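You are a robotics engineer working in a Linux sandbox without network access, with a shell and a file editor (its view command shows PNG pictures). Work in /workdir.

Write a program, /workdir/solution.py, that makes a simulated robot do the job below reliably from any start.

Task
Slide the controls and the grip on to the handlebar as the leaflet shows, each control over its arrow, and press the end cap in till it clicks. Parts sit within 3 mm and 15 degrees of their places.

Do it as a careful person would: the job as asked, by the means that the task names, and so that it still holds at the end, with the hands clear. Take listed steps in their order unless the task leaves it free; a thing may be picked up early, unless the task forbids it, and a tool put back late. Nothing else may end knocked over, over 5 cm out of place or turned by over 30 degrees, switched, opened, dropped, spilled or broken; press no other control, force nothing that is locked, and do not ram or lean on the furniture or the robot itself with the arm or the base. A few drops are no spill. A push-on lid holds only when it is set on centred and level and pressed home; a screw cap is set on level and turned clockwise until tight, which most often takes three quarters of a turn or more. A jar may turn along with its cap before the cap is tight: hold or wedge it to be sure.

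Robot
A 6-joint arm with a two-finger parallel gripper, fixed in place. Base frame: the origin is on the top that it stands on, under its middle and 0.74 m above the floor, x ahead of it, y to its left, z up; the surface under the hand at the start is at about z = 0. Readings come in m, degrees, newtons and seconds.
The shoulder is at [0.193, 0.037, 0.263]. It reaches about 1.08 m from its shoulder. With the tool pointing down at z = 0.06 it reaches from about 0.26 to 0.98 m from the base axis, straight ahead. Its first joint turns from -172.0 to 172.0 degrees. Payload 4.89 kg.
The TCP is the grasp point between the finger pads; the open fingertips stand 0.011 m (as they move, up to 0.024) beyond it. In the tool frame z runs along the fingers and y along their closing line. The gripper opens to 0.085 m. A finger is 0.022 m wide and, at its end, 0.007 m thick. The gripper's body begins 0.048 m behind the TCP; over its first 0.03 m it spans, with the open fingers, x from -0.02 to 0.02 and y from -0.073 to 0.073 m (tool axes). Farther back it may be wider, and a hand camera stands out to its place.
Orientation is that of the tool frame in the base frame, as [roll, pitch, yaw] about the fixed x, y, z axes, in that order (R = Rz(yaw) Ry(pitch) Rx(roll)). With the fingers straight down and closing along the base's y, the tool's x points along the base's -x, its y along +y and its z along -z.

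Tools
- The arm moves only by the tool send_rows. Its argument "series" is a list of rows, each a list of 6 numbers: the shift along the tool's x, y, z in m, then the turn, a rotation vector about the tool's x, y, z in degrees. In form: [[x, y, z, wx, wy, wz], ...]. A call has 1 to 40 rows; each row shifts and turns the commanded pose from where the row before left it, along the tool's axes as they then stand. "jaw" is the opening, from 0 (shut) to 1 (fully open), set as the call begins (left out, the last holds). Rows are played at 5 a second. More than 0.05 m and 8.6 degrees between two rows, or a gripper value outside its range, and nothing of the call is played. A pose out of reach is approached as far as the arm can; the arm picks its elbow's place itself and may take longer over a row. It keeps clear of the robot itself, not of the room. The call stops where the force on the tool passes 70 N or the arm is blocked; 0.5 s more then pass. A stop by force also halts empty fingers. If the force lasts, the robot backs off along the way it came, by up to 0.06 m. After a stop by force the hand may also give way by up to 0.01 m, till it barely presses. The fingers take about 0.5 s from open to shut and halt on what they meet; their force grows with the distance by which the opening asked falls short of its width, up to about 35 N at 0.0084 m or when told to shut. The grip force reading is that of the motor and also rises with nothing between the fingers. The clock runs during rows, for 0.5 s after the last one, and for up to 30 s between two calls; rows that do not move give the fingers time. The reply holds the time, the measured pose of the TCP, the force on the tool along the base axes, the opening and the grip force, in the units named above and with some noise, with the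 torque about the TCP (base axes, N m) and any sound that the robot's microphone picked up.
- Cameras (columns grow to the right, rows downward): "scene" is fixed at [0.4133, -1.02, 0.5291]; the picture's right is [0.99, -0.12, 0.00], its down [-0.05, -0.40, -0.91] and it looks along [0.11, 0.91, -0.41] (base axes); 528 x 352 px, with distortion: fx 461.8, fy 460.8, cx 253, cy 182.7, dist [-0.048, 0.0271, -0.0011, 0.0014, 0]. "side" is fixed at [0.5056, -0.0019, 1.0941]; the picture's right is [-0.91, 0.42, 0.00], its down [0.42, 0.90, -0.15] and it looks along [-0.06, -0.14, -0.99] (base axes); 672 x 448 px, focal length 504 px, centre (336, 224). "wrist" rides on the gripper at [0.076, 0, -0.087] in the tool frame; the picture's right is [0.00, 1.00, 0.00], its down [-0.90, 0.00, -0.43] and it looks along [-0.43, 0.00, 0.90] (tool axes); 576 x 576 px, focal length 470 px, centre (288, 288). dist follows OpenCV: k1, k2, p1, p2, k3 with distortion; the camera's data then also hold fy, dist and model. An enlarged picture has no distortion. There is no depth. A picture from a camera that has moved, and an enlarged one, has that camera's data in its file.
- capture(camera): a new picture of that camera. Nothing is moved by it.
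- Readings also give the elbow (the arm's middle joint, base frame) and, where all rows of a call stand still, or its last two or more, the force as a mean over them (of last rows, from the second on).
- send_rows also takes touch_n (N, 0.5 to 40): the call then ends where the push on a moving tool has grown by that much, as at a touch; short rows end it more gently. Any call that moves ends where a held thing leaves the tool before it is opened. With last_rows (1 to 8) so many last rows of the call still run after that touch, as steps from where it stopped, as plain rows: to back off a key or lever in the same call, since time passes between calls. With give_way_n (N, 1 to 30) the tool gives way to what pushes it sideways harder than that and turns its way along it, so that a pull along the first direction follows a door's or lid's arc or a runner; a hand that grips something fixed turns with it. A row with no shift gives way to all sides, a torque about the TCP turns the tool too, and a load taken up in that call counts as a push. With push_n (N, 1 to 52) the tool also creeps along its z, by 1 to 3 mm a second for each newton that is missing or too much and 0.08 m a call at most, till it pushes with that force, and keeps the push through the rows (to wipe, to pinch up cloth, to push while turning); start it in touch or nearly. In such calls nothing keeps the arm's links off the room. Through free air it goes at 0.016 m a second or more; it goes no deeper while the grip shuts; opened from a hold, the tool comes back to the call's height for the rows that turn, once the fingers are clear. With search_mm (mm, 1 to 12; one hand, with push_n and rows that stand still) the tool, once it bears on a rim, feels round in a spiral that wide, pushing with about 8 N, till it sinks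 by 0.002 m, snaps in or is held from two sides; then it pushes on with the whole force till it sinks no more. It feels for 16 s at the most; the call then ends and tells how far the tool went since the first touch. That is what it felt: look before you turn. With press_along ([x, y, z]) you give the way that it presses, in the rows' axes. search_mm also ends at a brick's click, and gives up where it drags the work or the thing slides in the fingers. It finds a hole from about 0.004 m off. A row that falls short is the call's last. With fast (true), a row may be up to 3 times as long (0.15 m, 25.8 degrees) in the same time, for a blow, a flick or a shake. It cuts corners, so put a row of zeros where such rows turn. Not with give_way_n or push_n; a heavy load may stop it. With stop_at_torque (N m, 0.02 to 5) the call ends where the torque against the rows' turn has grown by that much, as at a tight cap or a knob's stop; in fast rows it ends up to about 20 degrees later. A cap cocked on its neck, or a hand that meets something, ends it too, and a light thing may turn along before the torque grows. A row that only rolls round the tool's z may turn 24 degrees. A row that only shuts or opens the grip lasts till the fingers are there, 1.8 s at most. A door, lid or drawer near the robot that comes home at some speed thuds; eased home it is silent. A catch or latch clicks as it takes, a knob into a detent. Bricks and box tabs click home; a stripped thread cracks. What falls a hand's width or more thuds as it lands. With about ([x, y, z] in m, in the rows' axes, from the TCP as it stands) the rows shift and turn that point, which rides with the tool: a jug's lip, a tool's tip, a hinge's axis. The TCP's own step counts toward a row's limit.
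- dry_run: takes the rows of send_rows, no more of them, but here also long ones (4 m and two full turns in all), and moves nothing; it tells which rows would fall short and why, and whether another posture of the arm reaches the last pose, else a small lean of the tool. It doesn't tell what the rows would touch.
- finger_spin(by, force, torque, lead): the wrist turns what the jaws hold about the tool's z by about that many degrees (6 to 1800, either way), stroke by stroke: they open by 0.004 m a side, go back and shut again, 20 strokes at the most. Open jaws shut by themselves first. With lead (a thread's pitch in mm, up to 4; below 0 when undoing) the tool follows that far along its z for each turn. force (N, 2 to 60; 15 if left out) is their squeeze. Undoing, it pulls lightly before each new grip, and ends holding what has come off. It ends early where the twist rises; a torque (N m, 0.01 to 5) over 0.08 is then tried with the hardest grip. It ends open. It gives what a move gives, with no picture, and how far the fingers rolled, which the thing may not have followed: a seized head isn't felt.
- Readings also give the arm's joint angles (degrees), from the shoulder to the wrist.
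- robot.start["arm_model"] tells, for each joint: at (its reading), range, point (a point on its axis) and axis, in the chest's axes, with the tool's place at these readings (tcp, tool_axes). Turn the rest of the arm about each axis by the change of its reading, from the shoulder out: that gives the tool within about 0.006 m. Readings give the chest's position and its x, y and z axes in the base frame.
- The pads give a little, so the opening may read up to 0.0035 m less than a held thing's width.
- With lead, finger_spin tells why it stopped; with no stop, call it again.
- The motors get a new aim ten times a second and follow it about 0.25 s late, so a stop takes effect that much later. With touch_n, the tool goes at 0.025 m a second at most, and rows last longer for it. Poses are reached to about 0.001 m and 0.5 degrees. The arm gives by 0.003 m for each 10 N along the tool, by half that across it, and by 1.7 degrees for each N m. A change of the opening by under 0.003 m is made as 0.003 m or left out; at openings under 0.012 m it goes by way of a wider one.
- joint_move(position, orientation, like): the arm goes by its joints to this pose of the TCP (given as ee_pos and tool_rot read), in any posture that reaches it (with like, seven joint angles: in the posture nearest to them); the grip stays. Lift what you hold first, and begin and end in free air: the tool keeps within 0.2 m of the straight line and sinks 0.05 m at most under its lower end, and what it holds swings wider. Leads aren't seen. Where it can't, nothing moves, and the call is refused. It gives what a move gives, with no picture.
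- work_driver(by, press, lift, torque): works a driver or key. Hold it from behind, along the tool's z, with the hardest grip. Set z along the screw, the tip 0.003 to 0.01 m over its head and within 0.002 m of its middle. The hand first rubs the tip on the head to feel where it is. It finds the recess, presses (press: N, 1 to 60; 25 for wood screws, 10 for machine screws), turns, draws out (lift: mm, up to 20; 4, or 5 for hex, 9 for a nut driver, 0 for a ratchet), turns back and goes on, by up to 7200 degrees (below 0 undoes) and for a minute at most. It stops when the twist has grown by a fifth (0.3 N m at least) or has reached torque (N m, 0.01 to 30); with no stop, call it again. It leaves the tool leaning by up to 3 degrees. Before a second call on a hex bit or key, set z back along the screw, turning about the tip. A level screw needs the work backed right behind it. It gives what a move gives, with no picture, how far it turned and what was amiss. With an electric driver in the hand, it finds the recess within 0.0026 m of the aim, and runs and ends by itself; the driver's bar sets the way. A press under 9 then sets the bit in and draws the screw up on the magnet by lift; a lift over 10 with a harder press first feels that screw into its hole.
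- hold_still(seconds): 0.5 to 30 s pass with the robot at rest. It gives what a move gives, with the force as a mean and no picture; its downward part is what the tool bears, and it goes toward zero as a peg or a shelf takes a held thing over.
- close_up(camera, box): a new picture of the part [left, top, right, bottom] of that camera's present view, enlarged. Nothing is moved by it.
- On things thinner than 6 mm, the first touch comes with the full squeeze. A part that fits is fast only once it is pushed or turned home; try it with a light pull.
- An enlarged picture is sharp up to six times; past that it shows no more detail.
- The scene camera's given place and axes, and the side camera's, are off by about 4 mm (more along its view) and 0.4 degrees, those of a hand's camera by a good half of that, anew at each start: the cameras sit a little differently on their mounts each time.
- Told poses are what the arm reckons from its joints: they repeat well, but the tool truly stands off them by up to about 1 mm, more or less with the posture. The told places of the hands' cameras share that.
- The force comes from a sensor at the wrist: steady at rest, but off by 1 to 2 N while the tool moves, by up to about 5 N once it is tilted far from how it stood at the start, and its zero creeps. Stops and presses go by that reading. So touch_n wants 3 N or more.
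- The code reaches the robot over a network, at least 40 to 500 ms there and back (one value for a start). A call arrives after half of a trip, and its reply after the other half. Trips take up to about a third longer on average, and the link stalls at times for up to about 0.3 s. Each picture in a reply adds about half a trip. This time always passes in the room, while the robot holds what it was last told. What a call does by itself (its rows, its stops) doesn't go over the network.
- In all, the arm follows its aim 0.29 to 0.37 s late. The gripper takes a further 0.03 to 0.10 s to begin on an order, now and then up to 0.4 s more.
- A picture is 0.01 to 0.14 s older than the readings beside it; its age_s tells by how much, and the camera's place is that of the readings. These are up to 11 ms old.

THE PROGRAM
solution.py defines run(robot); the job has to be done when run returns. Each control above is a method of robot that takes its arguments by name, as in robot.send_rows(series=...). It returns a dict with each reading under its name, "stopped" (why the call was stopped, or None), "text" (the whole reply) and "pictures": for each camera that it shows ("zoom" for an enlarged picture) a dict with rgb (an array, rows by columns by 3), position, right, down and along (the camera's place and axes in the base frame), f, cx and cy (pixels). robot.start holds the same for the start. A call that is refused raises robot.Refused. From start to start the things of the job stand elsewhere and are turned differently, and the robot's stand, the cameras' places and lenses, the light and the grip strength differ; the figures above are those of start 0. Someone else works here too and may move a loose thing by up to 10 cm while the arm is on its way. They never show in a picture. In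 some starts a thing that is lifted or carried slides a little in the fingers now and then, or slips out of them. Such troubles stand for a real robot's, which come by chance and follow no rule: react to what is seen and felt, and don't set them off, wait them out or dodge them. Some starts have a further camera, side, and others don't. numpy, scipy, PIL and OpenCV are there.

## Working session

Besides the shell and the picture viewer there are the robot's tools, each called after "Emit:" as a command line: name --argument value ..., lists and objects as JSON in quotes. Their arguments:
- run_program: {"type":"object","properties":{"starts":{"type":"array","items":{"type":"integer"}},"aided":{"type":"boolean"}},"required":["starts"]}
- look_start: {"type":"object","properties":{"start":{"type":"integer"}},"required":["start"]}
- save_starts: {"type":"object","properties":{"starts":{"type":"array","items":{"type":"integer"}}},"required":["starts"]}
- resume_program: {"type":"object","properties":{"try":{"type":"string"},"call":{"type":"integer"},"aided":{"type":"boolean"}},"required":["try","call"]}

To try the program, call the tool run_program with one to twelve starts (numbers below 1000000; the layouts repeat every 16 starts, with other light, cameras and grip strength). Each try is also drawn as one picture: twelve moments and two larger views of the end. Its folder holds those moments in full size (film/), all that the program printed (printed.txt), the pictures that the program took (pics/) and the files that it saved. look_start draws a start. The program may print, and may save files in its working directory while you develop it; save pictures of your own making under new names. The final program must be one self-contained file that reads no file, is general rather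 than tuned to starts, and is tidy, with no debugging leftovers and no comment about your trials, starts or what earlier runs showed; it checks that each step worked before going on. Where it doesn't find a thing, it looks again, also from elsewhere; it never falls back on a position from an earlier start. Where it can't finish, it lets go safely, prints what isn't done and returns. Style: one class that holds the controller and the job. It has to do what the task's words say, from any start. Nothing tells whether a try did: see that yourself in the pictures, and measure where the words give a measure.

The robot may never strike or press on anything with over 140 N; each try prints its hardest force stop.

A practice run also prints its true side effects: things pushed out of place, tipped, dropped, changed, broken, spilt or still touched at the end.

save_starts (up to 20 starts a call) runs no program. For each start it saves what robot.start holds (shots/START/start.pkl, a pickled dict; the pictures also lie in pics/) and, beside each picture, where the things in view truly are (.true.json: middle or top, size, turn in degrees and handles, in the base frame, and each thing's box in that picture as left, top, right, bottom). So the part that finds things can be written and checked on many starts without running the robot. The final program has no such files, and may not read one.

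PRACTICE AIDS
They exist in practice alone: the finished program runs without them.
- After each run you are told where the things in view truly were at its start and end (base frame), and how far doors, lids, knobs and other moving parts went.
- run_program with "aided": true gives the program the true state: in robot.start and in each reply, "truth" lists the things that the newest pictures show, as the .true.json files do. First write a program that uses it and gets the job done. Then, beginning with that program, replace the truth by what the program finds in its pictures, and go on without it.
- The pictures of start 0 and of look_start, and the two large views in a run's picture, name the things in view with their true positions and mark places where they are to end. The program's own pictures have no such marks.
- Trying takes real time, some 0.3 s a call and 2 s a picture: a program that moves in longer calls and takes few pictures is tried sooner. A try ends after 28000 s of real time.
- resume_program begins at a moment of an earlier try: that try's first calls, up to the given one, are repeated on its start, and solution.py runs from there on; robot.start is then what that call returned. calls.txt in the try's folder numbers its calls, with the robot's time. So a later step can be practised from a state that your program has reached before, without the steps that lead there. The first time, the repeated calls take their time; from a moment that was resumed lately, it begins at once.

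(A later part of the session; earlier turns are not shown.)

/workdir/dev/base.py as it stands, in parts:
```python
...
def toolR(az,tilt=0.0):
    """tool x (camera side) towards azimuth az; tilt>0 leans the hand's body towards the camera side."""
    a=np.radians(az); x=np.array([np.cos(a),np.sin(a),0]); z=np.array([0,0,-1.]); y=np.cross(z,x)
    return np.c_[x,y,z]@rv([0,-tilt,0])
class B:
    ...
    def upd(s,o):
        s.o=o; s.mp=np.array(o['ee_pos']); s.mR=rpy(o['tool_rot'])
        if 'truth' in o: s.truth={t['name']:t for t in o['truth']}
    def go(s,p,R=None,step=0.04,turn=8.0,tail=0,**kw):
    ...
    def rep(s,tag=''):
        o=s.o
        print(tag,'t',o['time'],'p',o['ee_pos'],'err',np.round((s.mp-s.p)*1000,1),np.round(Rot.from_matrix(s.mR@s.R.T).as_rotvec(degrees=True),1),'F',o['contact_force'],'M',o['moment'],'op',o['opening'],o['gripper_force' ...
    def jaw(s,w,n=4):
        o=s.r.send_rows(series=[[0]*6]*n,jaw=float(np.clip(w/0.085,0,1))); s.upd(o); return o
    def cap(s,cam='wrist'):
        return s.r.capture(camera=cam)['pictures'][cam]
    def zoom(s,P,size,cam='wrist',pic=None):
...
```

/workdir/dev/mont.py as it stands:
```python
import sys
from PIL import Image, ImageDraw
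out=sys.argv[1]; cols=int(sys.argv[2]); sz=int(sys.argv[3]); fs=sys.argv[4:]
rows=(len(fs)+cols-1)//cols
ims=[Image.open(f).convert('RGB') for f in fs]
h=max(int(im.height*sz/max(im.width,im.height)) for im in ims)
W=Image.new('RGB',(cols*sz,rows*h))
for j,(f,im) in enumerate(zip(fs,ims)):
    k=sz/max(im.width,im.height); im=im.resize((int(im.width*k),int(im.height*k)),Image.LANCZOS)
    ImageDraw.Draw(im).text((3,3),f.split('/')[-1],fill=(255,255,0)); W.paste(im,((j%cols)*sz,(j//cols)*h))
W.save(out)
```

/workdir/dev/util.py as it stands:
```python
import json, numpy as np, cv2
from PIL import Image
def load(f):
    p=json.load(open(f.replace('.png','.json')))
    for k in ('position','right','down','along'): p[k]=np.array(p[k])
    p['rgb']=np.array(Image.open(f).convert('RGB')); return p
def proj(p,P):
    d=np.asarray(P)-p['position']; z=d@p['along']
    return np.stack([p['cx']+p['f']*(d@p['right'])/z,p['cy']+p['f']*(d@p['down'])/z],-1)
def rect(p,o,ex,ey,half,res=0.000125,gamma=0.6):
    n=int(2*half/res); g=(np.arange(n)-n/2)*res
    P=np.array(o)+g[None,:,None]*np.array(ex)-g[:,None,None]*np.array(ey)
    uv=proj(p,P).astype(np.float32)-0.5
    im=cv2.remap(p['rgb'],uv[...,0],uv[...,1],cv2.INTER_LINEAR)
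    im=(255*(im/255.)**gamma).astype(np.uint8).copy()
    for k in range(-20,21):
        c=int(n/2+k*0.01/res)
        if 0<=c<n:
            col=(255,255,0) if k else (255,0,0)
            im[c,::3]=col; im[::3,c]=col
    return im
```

```bash
cd /workdir && grep -v "^\[{" runs/005_start7/printed.txt | cut -c1-250; python3 dev/mont.py pics/a.png 4 480 $(ls runs/005_start7/pics/*.png | tail -n +4)
```

```text
STOP stopped in row 3: the arm was blocked (forearm on something outside); the commanded pose is now the measured one
down t 7.6 p [0.617, -0.2662, 0.0588] err [0. 0. 0.] [0. 0. 0.] F [-0.4, 0.1, 0.3] M [-0.03, -0.07, -0.02] op 0.0472 0.1 q [-38.1, 36.5, 0.0, 104.7, 142.1, 90.0, 55.8] 
shut t 9.7 p [0.6171, -0.2661, 0.0589] err [0.1 0.1 0.1] [-0.  -0.   0.1] F [-0.5, -0.3, 0.4] M [0.04, -0.09, -0.01] op 0.0 35.6 q [-38.0, 36.5, 0.0, 104.6, 142.1, 90.0, 55.8] 
up t 11.9 p [0.6104, -0.2678, 0.2994] err [-0.1 -0.3 -0.6] [0. 0. 0.] F [0.2, -0.1, 0.5] M [0.02, 0.02, -0.02] op 0.0 35.0 q [-38.6, 16.9, 0.0, 92.5, 110.4, 90.0, 55.3] 
over t 17.3 p [0.4783, -0.3205, 0.2996] err [38.3 14.5 43.6] [-0.  -0.2 42.5] F [0.0, -0.1, 0.4] M [0.02, -0.01, 0.0] op 0.0 35.2 q [-52.3, 6.0, 0.0, 105.6, 111.7, 89.8, 175.2] 
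touch t 25.4 p [0.4305, -0.3534, 0.2697] err [ -9.5 -18.4  24.7] [ 2.2 -5.5 32.9] F [-0.6, 0.0, 1.3] M [0.0, -0.09, 0.0] op 0.0 35.1 q [-61.6, 5.3, 0.0, 111.0, 115.4, 84.3, 175.4] 
time: 25.4
ee_pos: [0.4305, -0.3534, 0.2697]
tool_rot: [-174.2, 0.5, -57.0]
contact_force: [-0.6, 0.0, 1.3]
moment: [0.0, -0.09, 0.0]
opening: 0.0
gripper_force: 35.1
joint angles: [-61.6, 5.3, 0.0, 111.0, 115.4, 84.3, 175.4]
elbow: [0.0849, -0.032, 0.686]
joints allow a turn about the tool's z of: 
slide t 27.8 p [0.4305, -0.3532, 0.2578] err [0.  0.2 0.1] [-0.1  0.1  0. ] F [0.1, -0.4, 0.8] M [0.02, 0.0, 0.01] op 0.0 35.1 q [-61.6, 6.2, 0.0, 112.0, 117.3, 84.3, 175.4] 
slide t 30.0 p [0.43, -0.3537, 0.2464] err [-0.5 -0.5  0.6] [-0.1  0.1  0. ] F [-2.3, -1.5, 2.8] M [-0.08, 0.03, 0.02] op 0.0 35.2 q [-61.6, 7.0, 0.0, 113.0, 119.0, 84.4, 175.4] 
STOP stopped in row 5: the force on the tool changed by as much as was asked; the commanded pose now lies on the row's line, as far along as the tool got
slide t 31.6 p [0.4298, -0.354, 0.2431] err [0. 0. 0.] [0. 0. 0.] F [-0.1, 0.8, 2.1] M [-0.09, 0.01, -0.01] op 0.0 35.2 q [-61.7, 7.2, 0.0, 113.3, 119.5, 84.3, 175.3] 
STOP stopped in row 4: the force on the tool changed by as much as was asked; the commanded pose now lies on the row's line, as far along as the tool got
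slide t 33.0 p [0.4297, -0.3541, 0.2431] err [0. 0. 0.] [0. 0. 0.] F [0.2, 0.2, 2.3] M [-0.04, 0.02, 0.0] op 0.0 35.2 q [-61.8, 7.2, 0.0, 113.3, 119.5, 84.3, 175.3] 
open t 35.1 p [0.4296, -0.3539, 0.2441] err [-0.1  0.2  1. ] [-0.2  0.2 -0.1] F [-0.1, -0.7, 3.4] M [0.09, 0.05, 0.01] op 0.0509 0.5 q [-61.7, 7.1, 0.0, 113.3, 119.5, 84.5, 175.4] 
time: 35.1
ee_pos: [0.4296, -0.3539, 0.2441]
tool_rot: [-174.5, 0.5, -57.1]
contact_force: [-0.1, -0.7, 3.4]
mean force: [-1.46, -1.71, 1.15]
moment: [0.09, 0.05, 0.01]
opening: 0.0509
gripper_force: 0.5
joint angles: [-61.7, 7.1, 0.0, 113.3, 119.5, 84.5, 175.4]
elbow: [0.0909, -0.043, 0.685]
joints allow a turn about the tool's z of: [0.0, -350.0]
chest position: [0.0, -0.0, 0.2629]
chest axes: [[1.0, 0.0, 0.0], [0.0, 1.0, 0.0], [0.0, 0.0, 1.0]]
hardest press of base, trunk or arm so far: 76 N
stops so far: 1
down t 40.4 p [0.4267, -0.3541, 0.3606] err [ 120.7 -129.1  324.6] [ -3.1  -6.5 122.3] F [0.1, 0.0, 0.7] M [-0.01, 0.0, -0.02] op 0.0464 0.0 q [-62.2, 0.7, 0.0, 101.8, 101.7, 84.1, 175.4] 
shut t 42.3 p [0.4262, -0.3539, 0.3606] err [ 120.2 -128.9  324.6] [ -3.1  -6.5 122.3] F [-0.1, 0.2, 0.7] M [-0.04, -0.03, -0.01] op 0.0 35.1 q [-62.2, 0.6, 0.0, 102.0, 101.7, 84.1, 175.4] 
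up t 43.3 p [0.4251, -0.354, 0.3606] err [ 119.1 -129.    60.6] [ -3.1  -6.5 122.3] F [-0.2, 0.2, 0.7] M [-0.04, -0.04, -0.01] op 0.0 35.3 q [-62.3, 0.5, 0.0, 102.0, 101.7, 84.1, 175.2] 
over t 45.4 p [0.4232, -0.3547, 0.3597] err [-16.8 -19.7 103.7] [ -3.1  -7.1 121.9] F [0.8, -0.3, 1.3] M [0.02, 0.11, 0.02] op 0.0 35.3 q [-62.7, 0.6, 0.0, 102.1, 101.5, 83.8, 175.2] 
touch t 58.8 p [0.3671, -0.3708, 0.3311] err [-72.9 -35.8  86.1] [ -6.8 -16.9 109. ] F [0.2, -0.6, 1.0] M [0.05, 0.02, 0.03] op 0.0 34.9 q [-74.4, -2.1, 0.0, 109.2, 102.3, 75.1, 175.3] 
time: 58.8
ee_pos: [0.3671, -0.3708, 0.3311]
tool_rot: [-164.8, 3.5, -69.8]
contact_force: [0.2, -0.6, 1.0]
moment: [0.05, 0.02, 0.03]
opening: 0.0
gripper_force: 34.9
joint angles: [-74.4, -2.1, 0.0, 109.2, 102.3, 75.1, 175.3]
elbow: [0.0629, 0.0168, 0.688]
joints allow a turn about the tool's z of
slide t 61.1 p [0.3669, -0.3703, 0.3187] err [-0.2  0.5 -0.4] [0. 0. 0.] F [-0.2, -0.1, 1.0] M [-0.02, -0.06, 0.01] op 0.0 35.1 q [-74.4, -1.6, 0.0, 110.6, 104.2, 75.1, 175.2] 
slide t 63.3 p [0.3668, -0.3706, 0.307] err [-0.1 -0.3  0.3] [0. 0. 0.] F [-0.1, 0.1, 0.7] M [-0.04, -0.03, 0.02] op 0.0 35.1 q [-74.4, -1.0, 0.0, 111.8, 106.1, 75.1, 175.2] 
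slide t 65.4 p [0.3669, -0.3705, 0.2947] err [ 0.1  0.1 -0.3] [0. 0. 0.] F [-0.3, -0.5, 1.8] M [0.02, -0.03, 0.02] op 0.0 35.2 q [-74.4, -0.3, 0.0, 113.1, 108.0, 75.1, 175.2] 
slide t 67.6 p [0.3671, -0.3707, 0.2827] err [ 0.2 -0.2  0. ] [0. 0. 0.] F [-0.5, 0.2, 1.4] M [-0.07, -0.07, 0.0] op 0.0 35.9 q [-74.4, 0.5, 0.0, 114.3, 110.0, 75.1, 175.2] 
open t 69.7 p [0.3671, -0.3707, 0.2826] err [ 0.2 -0.2 -0.1] [0. 0. 0.] F [-0.2, -0.1, 1.2] M [-0.02, -0.04, 0.01] op 0.0499 0.1 q [-74.4, 0.5, 0.0, 114.3, 110.0, 75.1, 175.2] 
time: 69.7
ee_pos: [0.3671, -0.3707, 0.2826]
tool_rot: [-164.8, 3.5, -69.8]
contact_force: [-0.2, -0.1, 1.2]
mean force: [-0.17, 0.09, 1.37]
moment: [-0.02, -0.04, 0.01]
opening: 0.0499
gripper_force: 0.1
joint angles: [-74.4, 0.5, 0.0, 114.3, 110.0, 75.1, 175.2]
elbow: [0.068, -0.0011, 0.6881]
joints allow a turn about the tool's z of: [0.0, -350.0]
chest position: [0.0, -0.0, 0.2629]
chest axes: [[1.0, 0.0, 0.0], [0.0, 1.0, 0.0], [0.0, 0.0, 1.0]]
hardest press of base, trunk or arm so far: 76 N
stops so far: 1
```

View /workdir/pics/a.png

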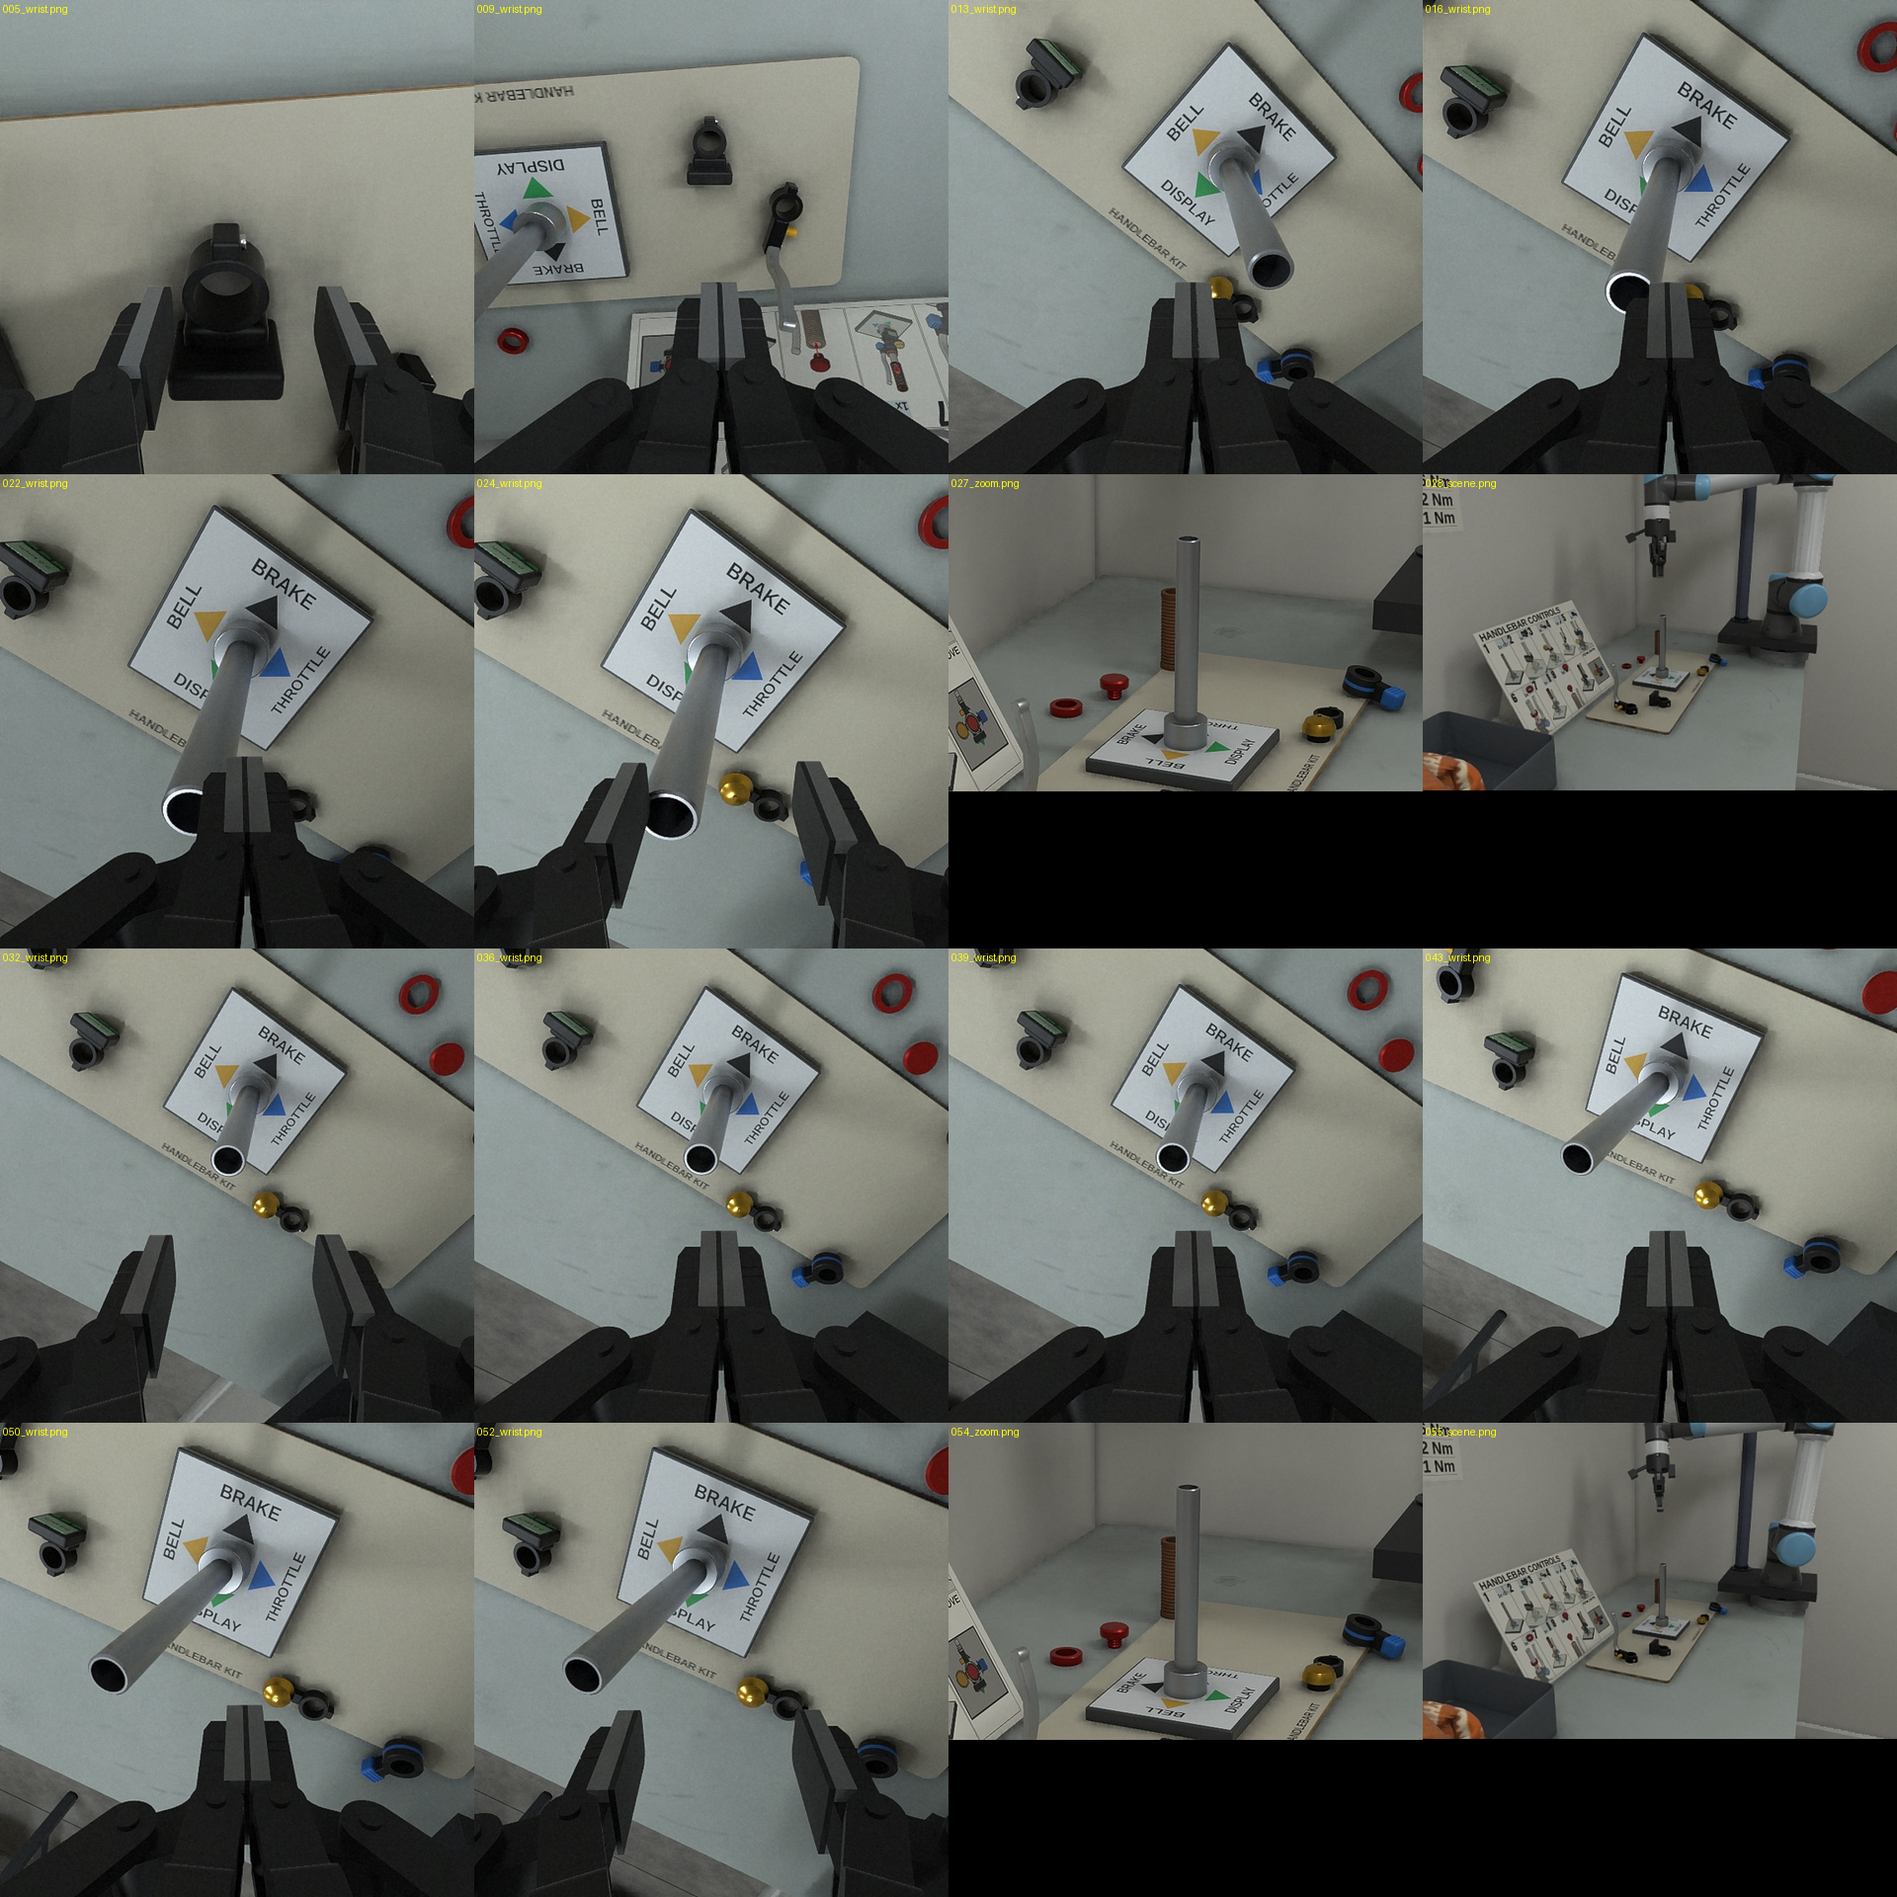

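```bash
cd /workdir && cat > dev/t1.py <<'EOF'
import sys,pickle; sys.path.insert(0,'dev')
from util import *
ST={0:([0.562,-0.159],-45),8:([0.562,-0.159],-45),13:([0.44,-0.335],180),15:([0.527,-0.053],-45),4:([0.598,-0.124],-45),7:([0.44,-0.335],180),12:([0.285,-0.51],-90),9:([0.44,-0.335],180)}
def rect2(p,o,ex,ey,half,res,step):
    n=int(2*half/res); g=(np.arange(n)-n/2)*res
    P=np.array(o)+g[None,:,None]*np.array(ex)-g[:,None,None]*np.array(ey)
    uv=proj(p,P).astype(np.float32)-0.5
    im=cv2.remap(p['rgb'],uv[...,0],uv[...,1],cv2.INTER_LINEAR)
    im=(255*(im/255.)**0.6).astype(np.uint8).copy()
    for k in range(-20,21):
        c=int(n/2+k*step/res)
        if 0<=c<n:
            col=(255,255,0) if k else (255,0,0)
            im[c,::3]=col; im[::3,c]=col
    return im
if __name__=='__main__':
    ims=[]
    for i in (0,15,12,13):
        p=pickle.load(open(f'shots/{i}/start.pkl','rb'))['pictures']['side']; c,y=ST[i]; a=np.radians(y)
        ims.append(rect2(p,c+[0],[np.cos(a),np.sin(a),0],[-np.sin(a),np.cos(a),0],0.8,0.0025,0.1))
    for i in (15,8):
        p=pickle.load(open(f'shots/{i}/start.pkl','rb'))['pictures']['side']
        ims.append(rect2(p,[0,0,0.1],[1,0,0],[0,1,0],0.32,0.001,0.05))
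    Image.fromarray(np.vstack([np.hstack(ims[:3]),np.hstack(ims[3:])])).save('pics/a.png')
EOF
python3 dev/t1.py
```

```text
(no output)
```

View /workdir/pics/a.png

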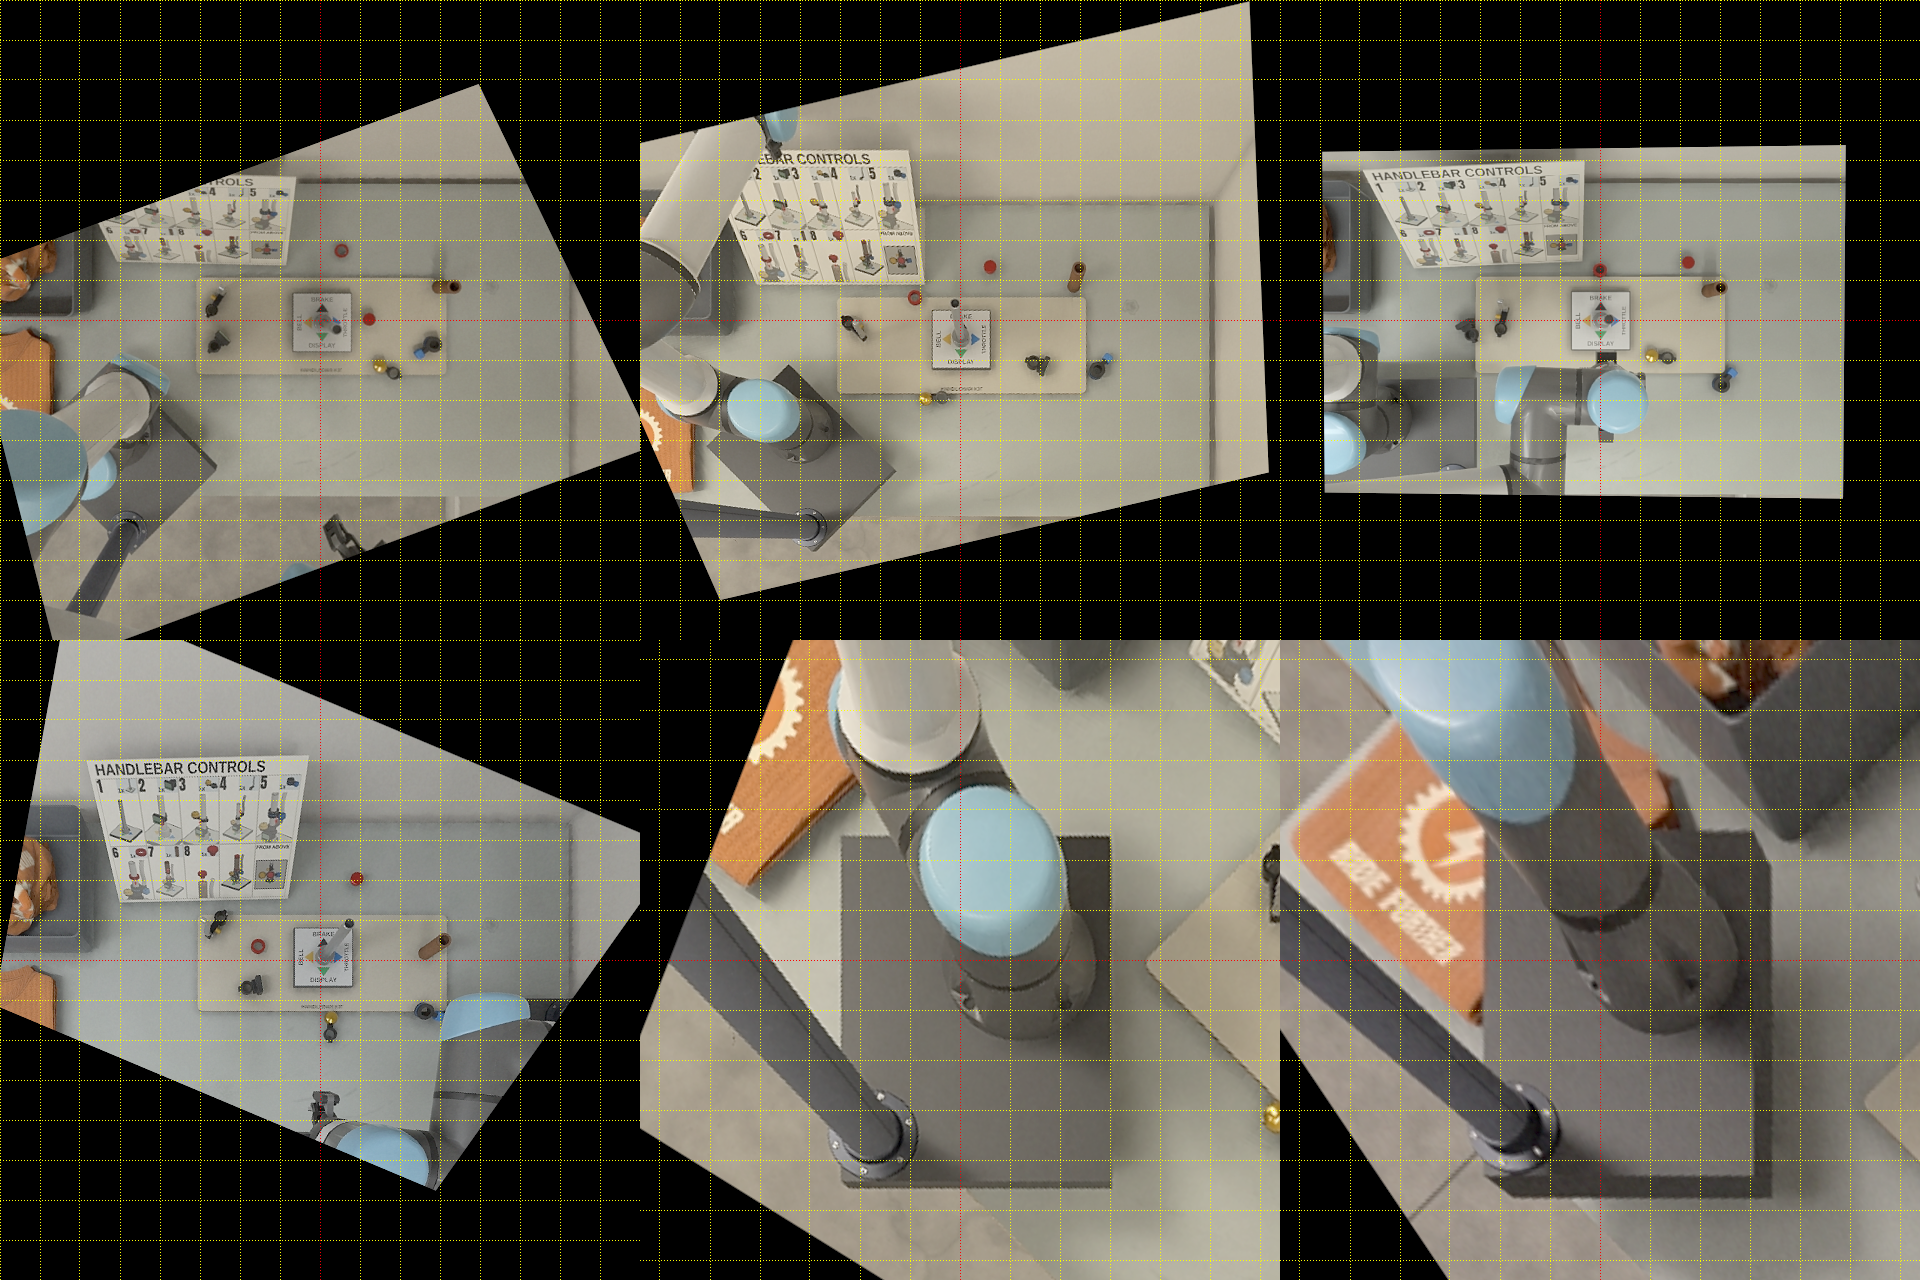

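```bash
cd /workdir && cat > dev/kin.py <<'EOF'
EZ=np.array([0,0,1.]); AX=np.array([0.06,0,0.263])
LIM=np.array([[-170,170],[-95,112],[2,164],[-66,273],[-170,170],[-175,175.]])
def fk(q):
    q1,q2,q4,q5,q6,q7=np.radians(q)
    er=np.array([np.cos(q1),np.sin(q1),0]); el=np.cross(EZ,er); ph=q2+q4-q5
    E=AX+0.425*(np.sin(q2)*er+np.cos(q2)*EZ); W=E+0.392*(np.sin(q2+q4)*er+np.cos(q2+q4)*EZ)+0.134*el
    a=np.cos(ph)*er-np.sin(ph)*EZ; n=np.sin(ph)*er+np.cos(ph)*EZ
    z=-n*np.sin(q6)+el*np.cos(q6); x=-a*np.cos(q7)-np.cross(z,a)*np.sin(q7)
    return W+0.1*a+0.242*z,np.c_[x,np.cross(z,x),z]
def ik(p,R):
    z=R[:,2]; x=R[:,0]; d=p-0.242*z-AX; rho=np.hypot(d[0],d[1])
    if rho<0.15: return None
    q1=np.arctan2(d[1],d[0])-np.arcsin(0.134/rho); er=np.array([np.cos(q1),np.sin(q1),0]); el=np.cross(EZ,er)
    q6=np.arccos(z@el); n=-(z-el*np.cos(q6)); ph=np.arctan2(n@er,n[2]); a=np.cos(ph)*er-np.sin(ph)*EZ
    q7=np.arctan2(-x@np.cross(z,a),-x@a); d=d-0.1*a; r,h=d@er,d[2]
    c=(r*r+h*h-0.425**2-0.392**2)/(2*0.425*0.392)
    if abs(c)>=1: return None
    q4=np.arccos(c); q2=np.arctan2(r,h)-np.arctan2(0.392*np.sin(q4),0.425+0.392*c)
    q=np.degrees([q1,q2,q4,q2+q4-ph,q6,q7])
    return q if np.all(q>LIM[:,0]+1) and np.all(q<LIM[:,1]-1) else None
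def jgo(s,p,R,**kw):
    p=np.array(p,float); q1=ik(p,R); q0=ik(s.mp,s.mR)
    assert q1 is not None,('unreachable',p)
    n=1
    while True:
        P=[fk(q0+(q1-q0)*k/n) for k in range(n+1)]
        rows=[list(A[1].T@(Bb[0]-A[0]))+list(Rot.from_matrix(A[1].T@Bb[1]).as_rotvec(degrees=True)) for A,Bb in zip(P,P[1:])]
        r=np.array(rows)
        if np.linalg.norm(r[:,:3],axis=1).max()<0.045 and np.linalg.norm(r[:,3:],axis=1).max()<8.3: break
        n+=1
    rows=r.tolist()+[[0]*6]
    for i in range(0,len(rows),40):
        o=s.r.send_rows(series=rows[i:i+40],**kw); s.upd(o)
        if o['stopped']: print('STOP',o['stopped']); break
    s.p=p; s.R=R
B.jgo=jgo
EOF
cat dev/base.py dev/kin.py > /tmp/k.py; cat >> /tmp/k.py <<'EOF'
for q,p in (([-38.1, 36.5, 104.7, 142.1, 90.0, 55.8],[0.617, -0.2662, 0.0588]),([-74.4, -2.1, 109.2, 102.3, 75.1, 175.3],[0.3671, -0.3708, 0.3311]),([-52.0, -66.5, 141.1, 80.9, 82.1, -51.4],[0.262, 0.0133, 0.3095])):
    P,R=fk(q); print(P-p,Rot.from_matrix(R).as_euler('xyz',degrees=True),ik(P,R))
EOF
python3 /tmp/k.py
cat > dev/e3.py <<'EOF'
def run(robot):
    b=B(robot); T=dict(b.truth)
    S=np.array(T['handlebar stand']['centre']); sy=T['handlebar stand']['yaw']
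    def short(tag):
        print(tag,[(t['name'],t['centre'],t['yaw'],t['tilt'],t['foot_top_z']) for t in robot.capture(camera='wrist')['truth'] if t['name'] in (name,'handlebar stand')])
    for name,off,h,arrow in (('clip-on display',0.0075,0.018,-90),('bike bell',0.018,0.012,180)):
        t=T[name]; a=np.radians(t['yaw']); c=np.array(t['centre'])+off*np.array([-np.sin(a),np.cos(a),0]); c[2]=t['foot_top_z'][0]
        u=t['yaw']-90
        flip=180
        b.jgo([c[0],c[1],0.30],toolR(u+flip),jaw=0.55); b.go([c[0],c[1],0.07]); b.go([c[0],c[1],c[2]+0.027],step=0.01); b.rep('down'); b.cap()
        b.jaw(0); b.rep('shut'); 
        b.go([c[0],c[1],0.30]); b.rep('up'); short('held')
        b.jgo([S[0],S[1],0.30],toolR(sy+arrow+flip)); b.go([S[0],S[1],0.226+0.027+0.003]); b.rep('over'); short('over')
        b.go([S[0],S[1],0.226+0.027-0.008],step=0.002,touch_n=4); b.rep('touch')
        if b.o['stopped']:
            o=robot.send_rows(series=[[0]*6]*10,push_n=8,search_mm=3); b.upd(o); b.rep('search'); print(o['stopped'],[(k,v) for k,v in o.items() if k not in robot.start and k!='truth'])
        short('in')
        for k in range(3):
            b.go(b.mp+[0,0,-0.012],b.mR,step=0.004,touch_n=15,tail=3); b.rep('slide')
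        short('slid')
        b.jaw(0.05); b.rep('open'); print(b.o['text']); short('open')
        b.go(b.mp+[0,0,0.12],b.mR); b.zoom(S,0.3,'scene'); short('end')
EOF
cat dev/base.py dev/kin.py dev/e3.py > solution.py
```

```text
[-4.11377417e-04  5.96682266e-05 -6.07298202e-05] [179.25560814   0.50586081  86.09671384] [-38.1  36.5 104.7 142.1  90.   55.8]
[ 1.18153436e-06  5.69847005e-04 -5.98451675e-05] [-164.76742051    3.5776545   -69.8494831 ] None
[-8.78486751e-05 -5.79279525e-05 -2.15927800e-04] [-179.96923727   10.09192866  179.83816756] [-52.  -66.5 141.1  80.9  82.1 -51.4]
```

Emit:
run_program --starts '[3]' --aided true

```text
start 3: the program crashed; ended at 30 s after 21 calls; force stops 0; side effects: none; picture: runs/006_start3/film.png
truly, at the start (base frame, m): clip-on display middle [0.301, -0.313, 0.026], turned 71.0 degrees; bike bell middle [0.177, -0.305, 0.013], turned 175.0 degrees; cut-out brake lever middle [0.325, -0.207, 0.073], turned -165.0 degrees; blue paddle throttle middle [0.25, -0.691, 0.02], turned 72.0 degrees; grip collar middle [0.336, -0.599, 0.014], turned -137.0 degrees; rubber grip middle [0.374, -0.727, 0.054], turned -38.0 degrees; bar end cap middle [0.442, -0.56, 0.021], turned 108.0 degrees; handlebar stand middle [0.335, -0.46, 0.118], turned -90.0 degrees; handlebar kit board middle [0.325, -0.46, 0.005], turned -90.0 degrees
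truly, at the end (base frame, m): clip-on display middle [0.328, -0.46, 0.067], turned -88.0 degrees; bike bell middle [0.177, -0.305, 0.013], turned 175.0 degrees; cut-out brake lever middle [0.325, -0.207, 0.073], turned -165.0 degrees; blue paddle throttle middle [0.25, -0.691, 0.02], turned 72.0 degrees; grip collar middle [0.336, -0.599, 0.014], turned -137.0 degrees; rubber grip middle [0.374, -0.727, 0.054], turned -38.0 degrees; bar end cap middle [0.442, -0.56, 0.021], turned 108.0 degrees; handlebar stand middle [0.335, -0.46, 0.118], turned -90.0 degrees; handlebar kit board middle [0.325, -0.46, 0.005], turned -90.0 degrees
 -0.04, 0.04] op 0.0308 36.9 q [-73.7, 10.6, 0.0, 109.0, 119.5, 89.7, 106.3] 
in [('clip-on display', [0.328, -0.46, 0.235], -90.0, 0, [0.218, 0.253]), ('handlebar stand', [0.335, -0.46, 0.118], -90.0, 0, [0.009, 0.226])]
slide t 21.4 p [0.335, -0.4597, 0.2327] err [-0.1  0.3 -0.3] [0. 0. 0.] F [-0.2, -0.5, -0.2] M [0.02, -0.02, 0.03] op 0.0308 36.9 q [-73.7, 11.5, 0.0, 110.0, 121.3, 89.7, 106.3] 
slide t 23.6 p [0.335, -0.4595, 0.2204] err [ 0.   0.2 -0.3] [-0.4  0.2 -0. ] F [0.6, -0.1, -0.4] M [0.01, 0.07, 0.02] op 0.0308 36.7 q [-73.6, 12.3, 0.0, 111.2, 123.7, 89.9, 106.4] 
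slide t 25.9 p [0.3351, -0.4597, 0.209] err [ 0.1 -0.2  0.6] [0. 0. 0.] F [-0.3, -0.2, -0.3] M [0.04, -0.04, 0.02] op 0.0308 36.5 q [-73.6, 13.3, 0.0, 112.0, 125.5, 89.9, 106.4] 
slid [('clip-on display', [0.328, -0.46, 0.199], -90.0, 0, [0.182, 0.217]), ('handlebar stand', [0.335, -0.46, 0.118], -90.0, 0, [0.009, 0.226])]
open t 28.0 p [0.3351, -0.4597, 0.209] err [ 0.1 -0.2  0.6] [0. 0. 0.] F [0.2, -0.2, 0.2] M [0.04, 0.03, 0.02] op 0.0503 0.0 q [-73.6, 13.3, 0.0, 112.0, 125.5, 89.9, 106.4] 
time: 28.0
ee_pos: [0.3351, -0.4597, 0.209]
tool_rot: [179.8, -0.1, 0.0]
contact_force: [0.2, -0.2, 0.2]
mean force: [-0.01, -0.12, 0.21]
moment: [0.04, 0.03, 0.02]
opening: 0.0503
gripper_force: 0.0
joint angles: [-73.6, 13.3, 0.0, 112.0, 125.5, 89.9, 106.4]
elbow: [0.0943, -0.0919, 0.677]
joints allow a turn about the tool's z of: [60.0, -280.0]
chest position: [0.0, 0.0, 0.2632]
chest axes: [[1.0, 0.0, 0.0], [0.0, 1.0, 0.0], [0.0, 0.0, 1.0]]
heard: thud
open [('clip-on display', [0.328, -0.46, 0.067], -88.0, 2, [0.048, 0.085]), ('handlebar stand', [0.335, -0.46, 0.118], -90.0, 0, [0.009, 0.226])]
end [('clip-on display', [0.328, -0.46, 0.067], -88.0, 2, [0.048, 0.085]), ('handlebar stand', [0.335, -0.46, 0.118], -90.0, 0, [0.009, 0.226])]
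Traceback (most recent call last):
  File "solution.py", line 96, in run
    b.jgo([c[0],c[1],0.30],toolR(u+flip),jaw=0.55); b.go([c[0],c[1],0.07]); b.go([c[0],c[1],c[2]+0.027],step=0.01); b.rep('down'); b.cap()
    ~~~~~^^^^^^^^^^^^^^^^^^^^^^^^^^^^^^^^^^^^^^^^^
  File "solution.py", line 73, in jgo
    assert q1 is not None,('unreachable',p)
           ^^^^^^^^^^^^^^
AssertionError: ('unreachable', array([ 0.1754312, -0.3229315,  0.3      ]))
```

```bash
cd /workdir && cat > dev/t2.py <<'EOF'
import sys,pickle; sys.path.insert(0,'dev')
from util import *
EZ=np.array([0,0,1.]); AX=np.array([0.06,0,0.263])
def caps(q):
    q1,q2,_,q4,q5,q6,q7=np.radians(q)
    er=np.array([np.cos(q1),np.sin(q1),0]); el=np.cross(EZ,er); ph=q2+q4-q5
    E=AX+0.425*(np.sin(q2)*er+np.cos(q2)*EZ); W=E+0.392*(np.sin(q2+q4)*er+np.cos(q2+q4)*EZ)
    a=np.cos(ph)*er-np.sin(ph)*EZ; n=np.sin(ph)*er+np.cos(ph)*EZ
    z=-n*np.sin(q6)+el*np.cos(q6); W2=W+0.134*el; W3=W2+0.1*a
    return [(AX-0.1*EZ,AX+0.03*EZ,0.06),(AX,AX+0.17*el,0.06),(AX+0.138*el,E+0.138*el,0.055),(E+0.17*el,E,0.06),(E+0.007*el,W+0.007*el,0.04),(W-0.02*el,W2,0.04),(W2-0.03*a,W3,0.04),(W3-0.03*z,W3+0.12*z,0.04)]
ims=[]
for i,c in ((1,'side'),(3,'side'),(5,'side'),(12,'side'),(7,'scene'),(8,'scene')):
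    s=pickle.load(open(f'shots/{i}/start.pkl','rb')); p=s['pictures'][c]
    im=cv2.resize(p['rgb'],(1008,672)); k=1008/p['rgb'].shape[1]
    for A,B,r in caps(s['joint angles']):
        for t in (0,0.5,1):
            P=A+(B-A)*t; u=proj(p,P)*k; cv2.circle(im,(int(u[0]),int(u[1])),int(k*p['f']*r/((P-p['position'])@p['along'])),(255,255,0),1)
    ims.append(im)
Image.fromarray(np.vstack([np.hstack(ims[j:j+2]) for j in (0,2,4)])).save('pics/a.png')
EOF
python3 dev/t2.py; head -12 runs/005_start7/calls.txt; ls runs/005_start7/film
```

```text
1 3.2 s send_rows
2 5.3 s send_rows
3 7.6 s send_rows
4 7.7 s capture
5 9.7 s send_rows
6 11.9 s send_rows
7 12.0 s capture
8 16.4 s send_rows
9 17.3 s send_rows
10 17.4 s capture
11 25.4 s send_rows
12 25.5 s capture
00_0s.png
01_5s.png
02_12s.png
03_25s.png
04_32s.png
05_37s.png
06_37s.png
07_42s.png
08_54s.png
09_68s.png
10_71s.png
11_72s.png
```

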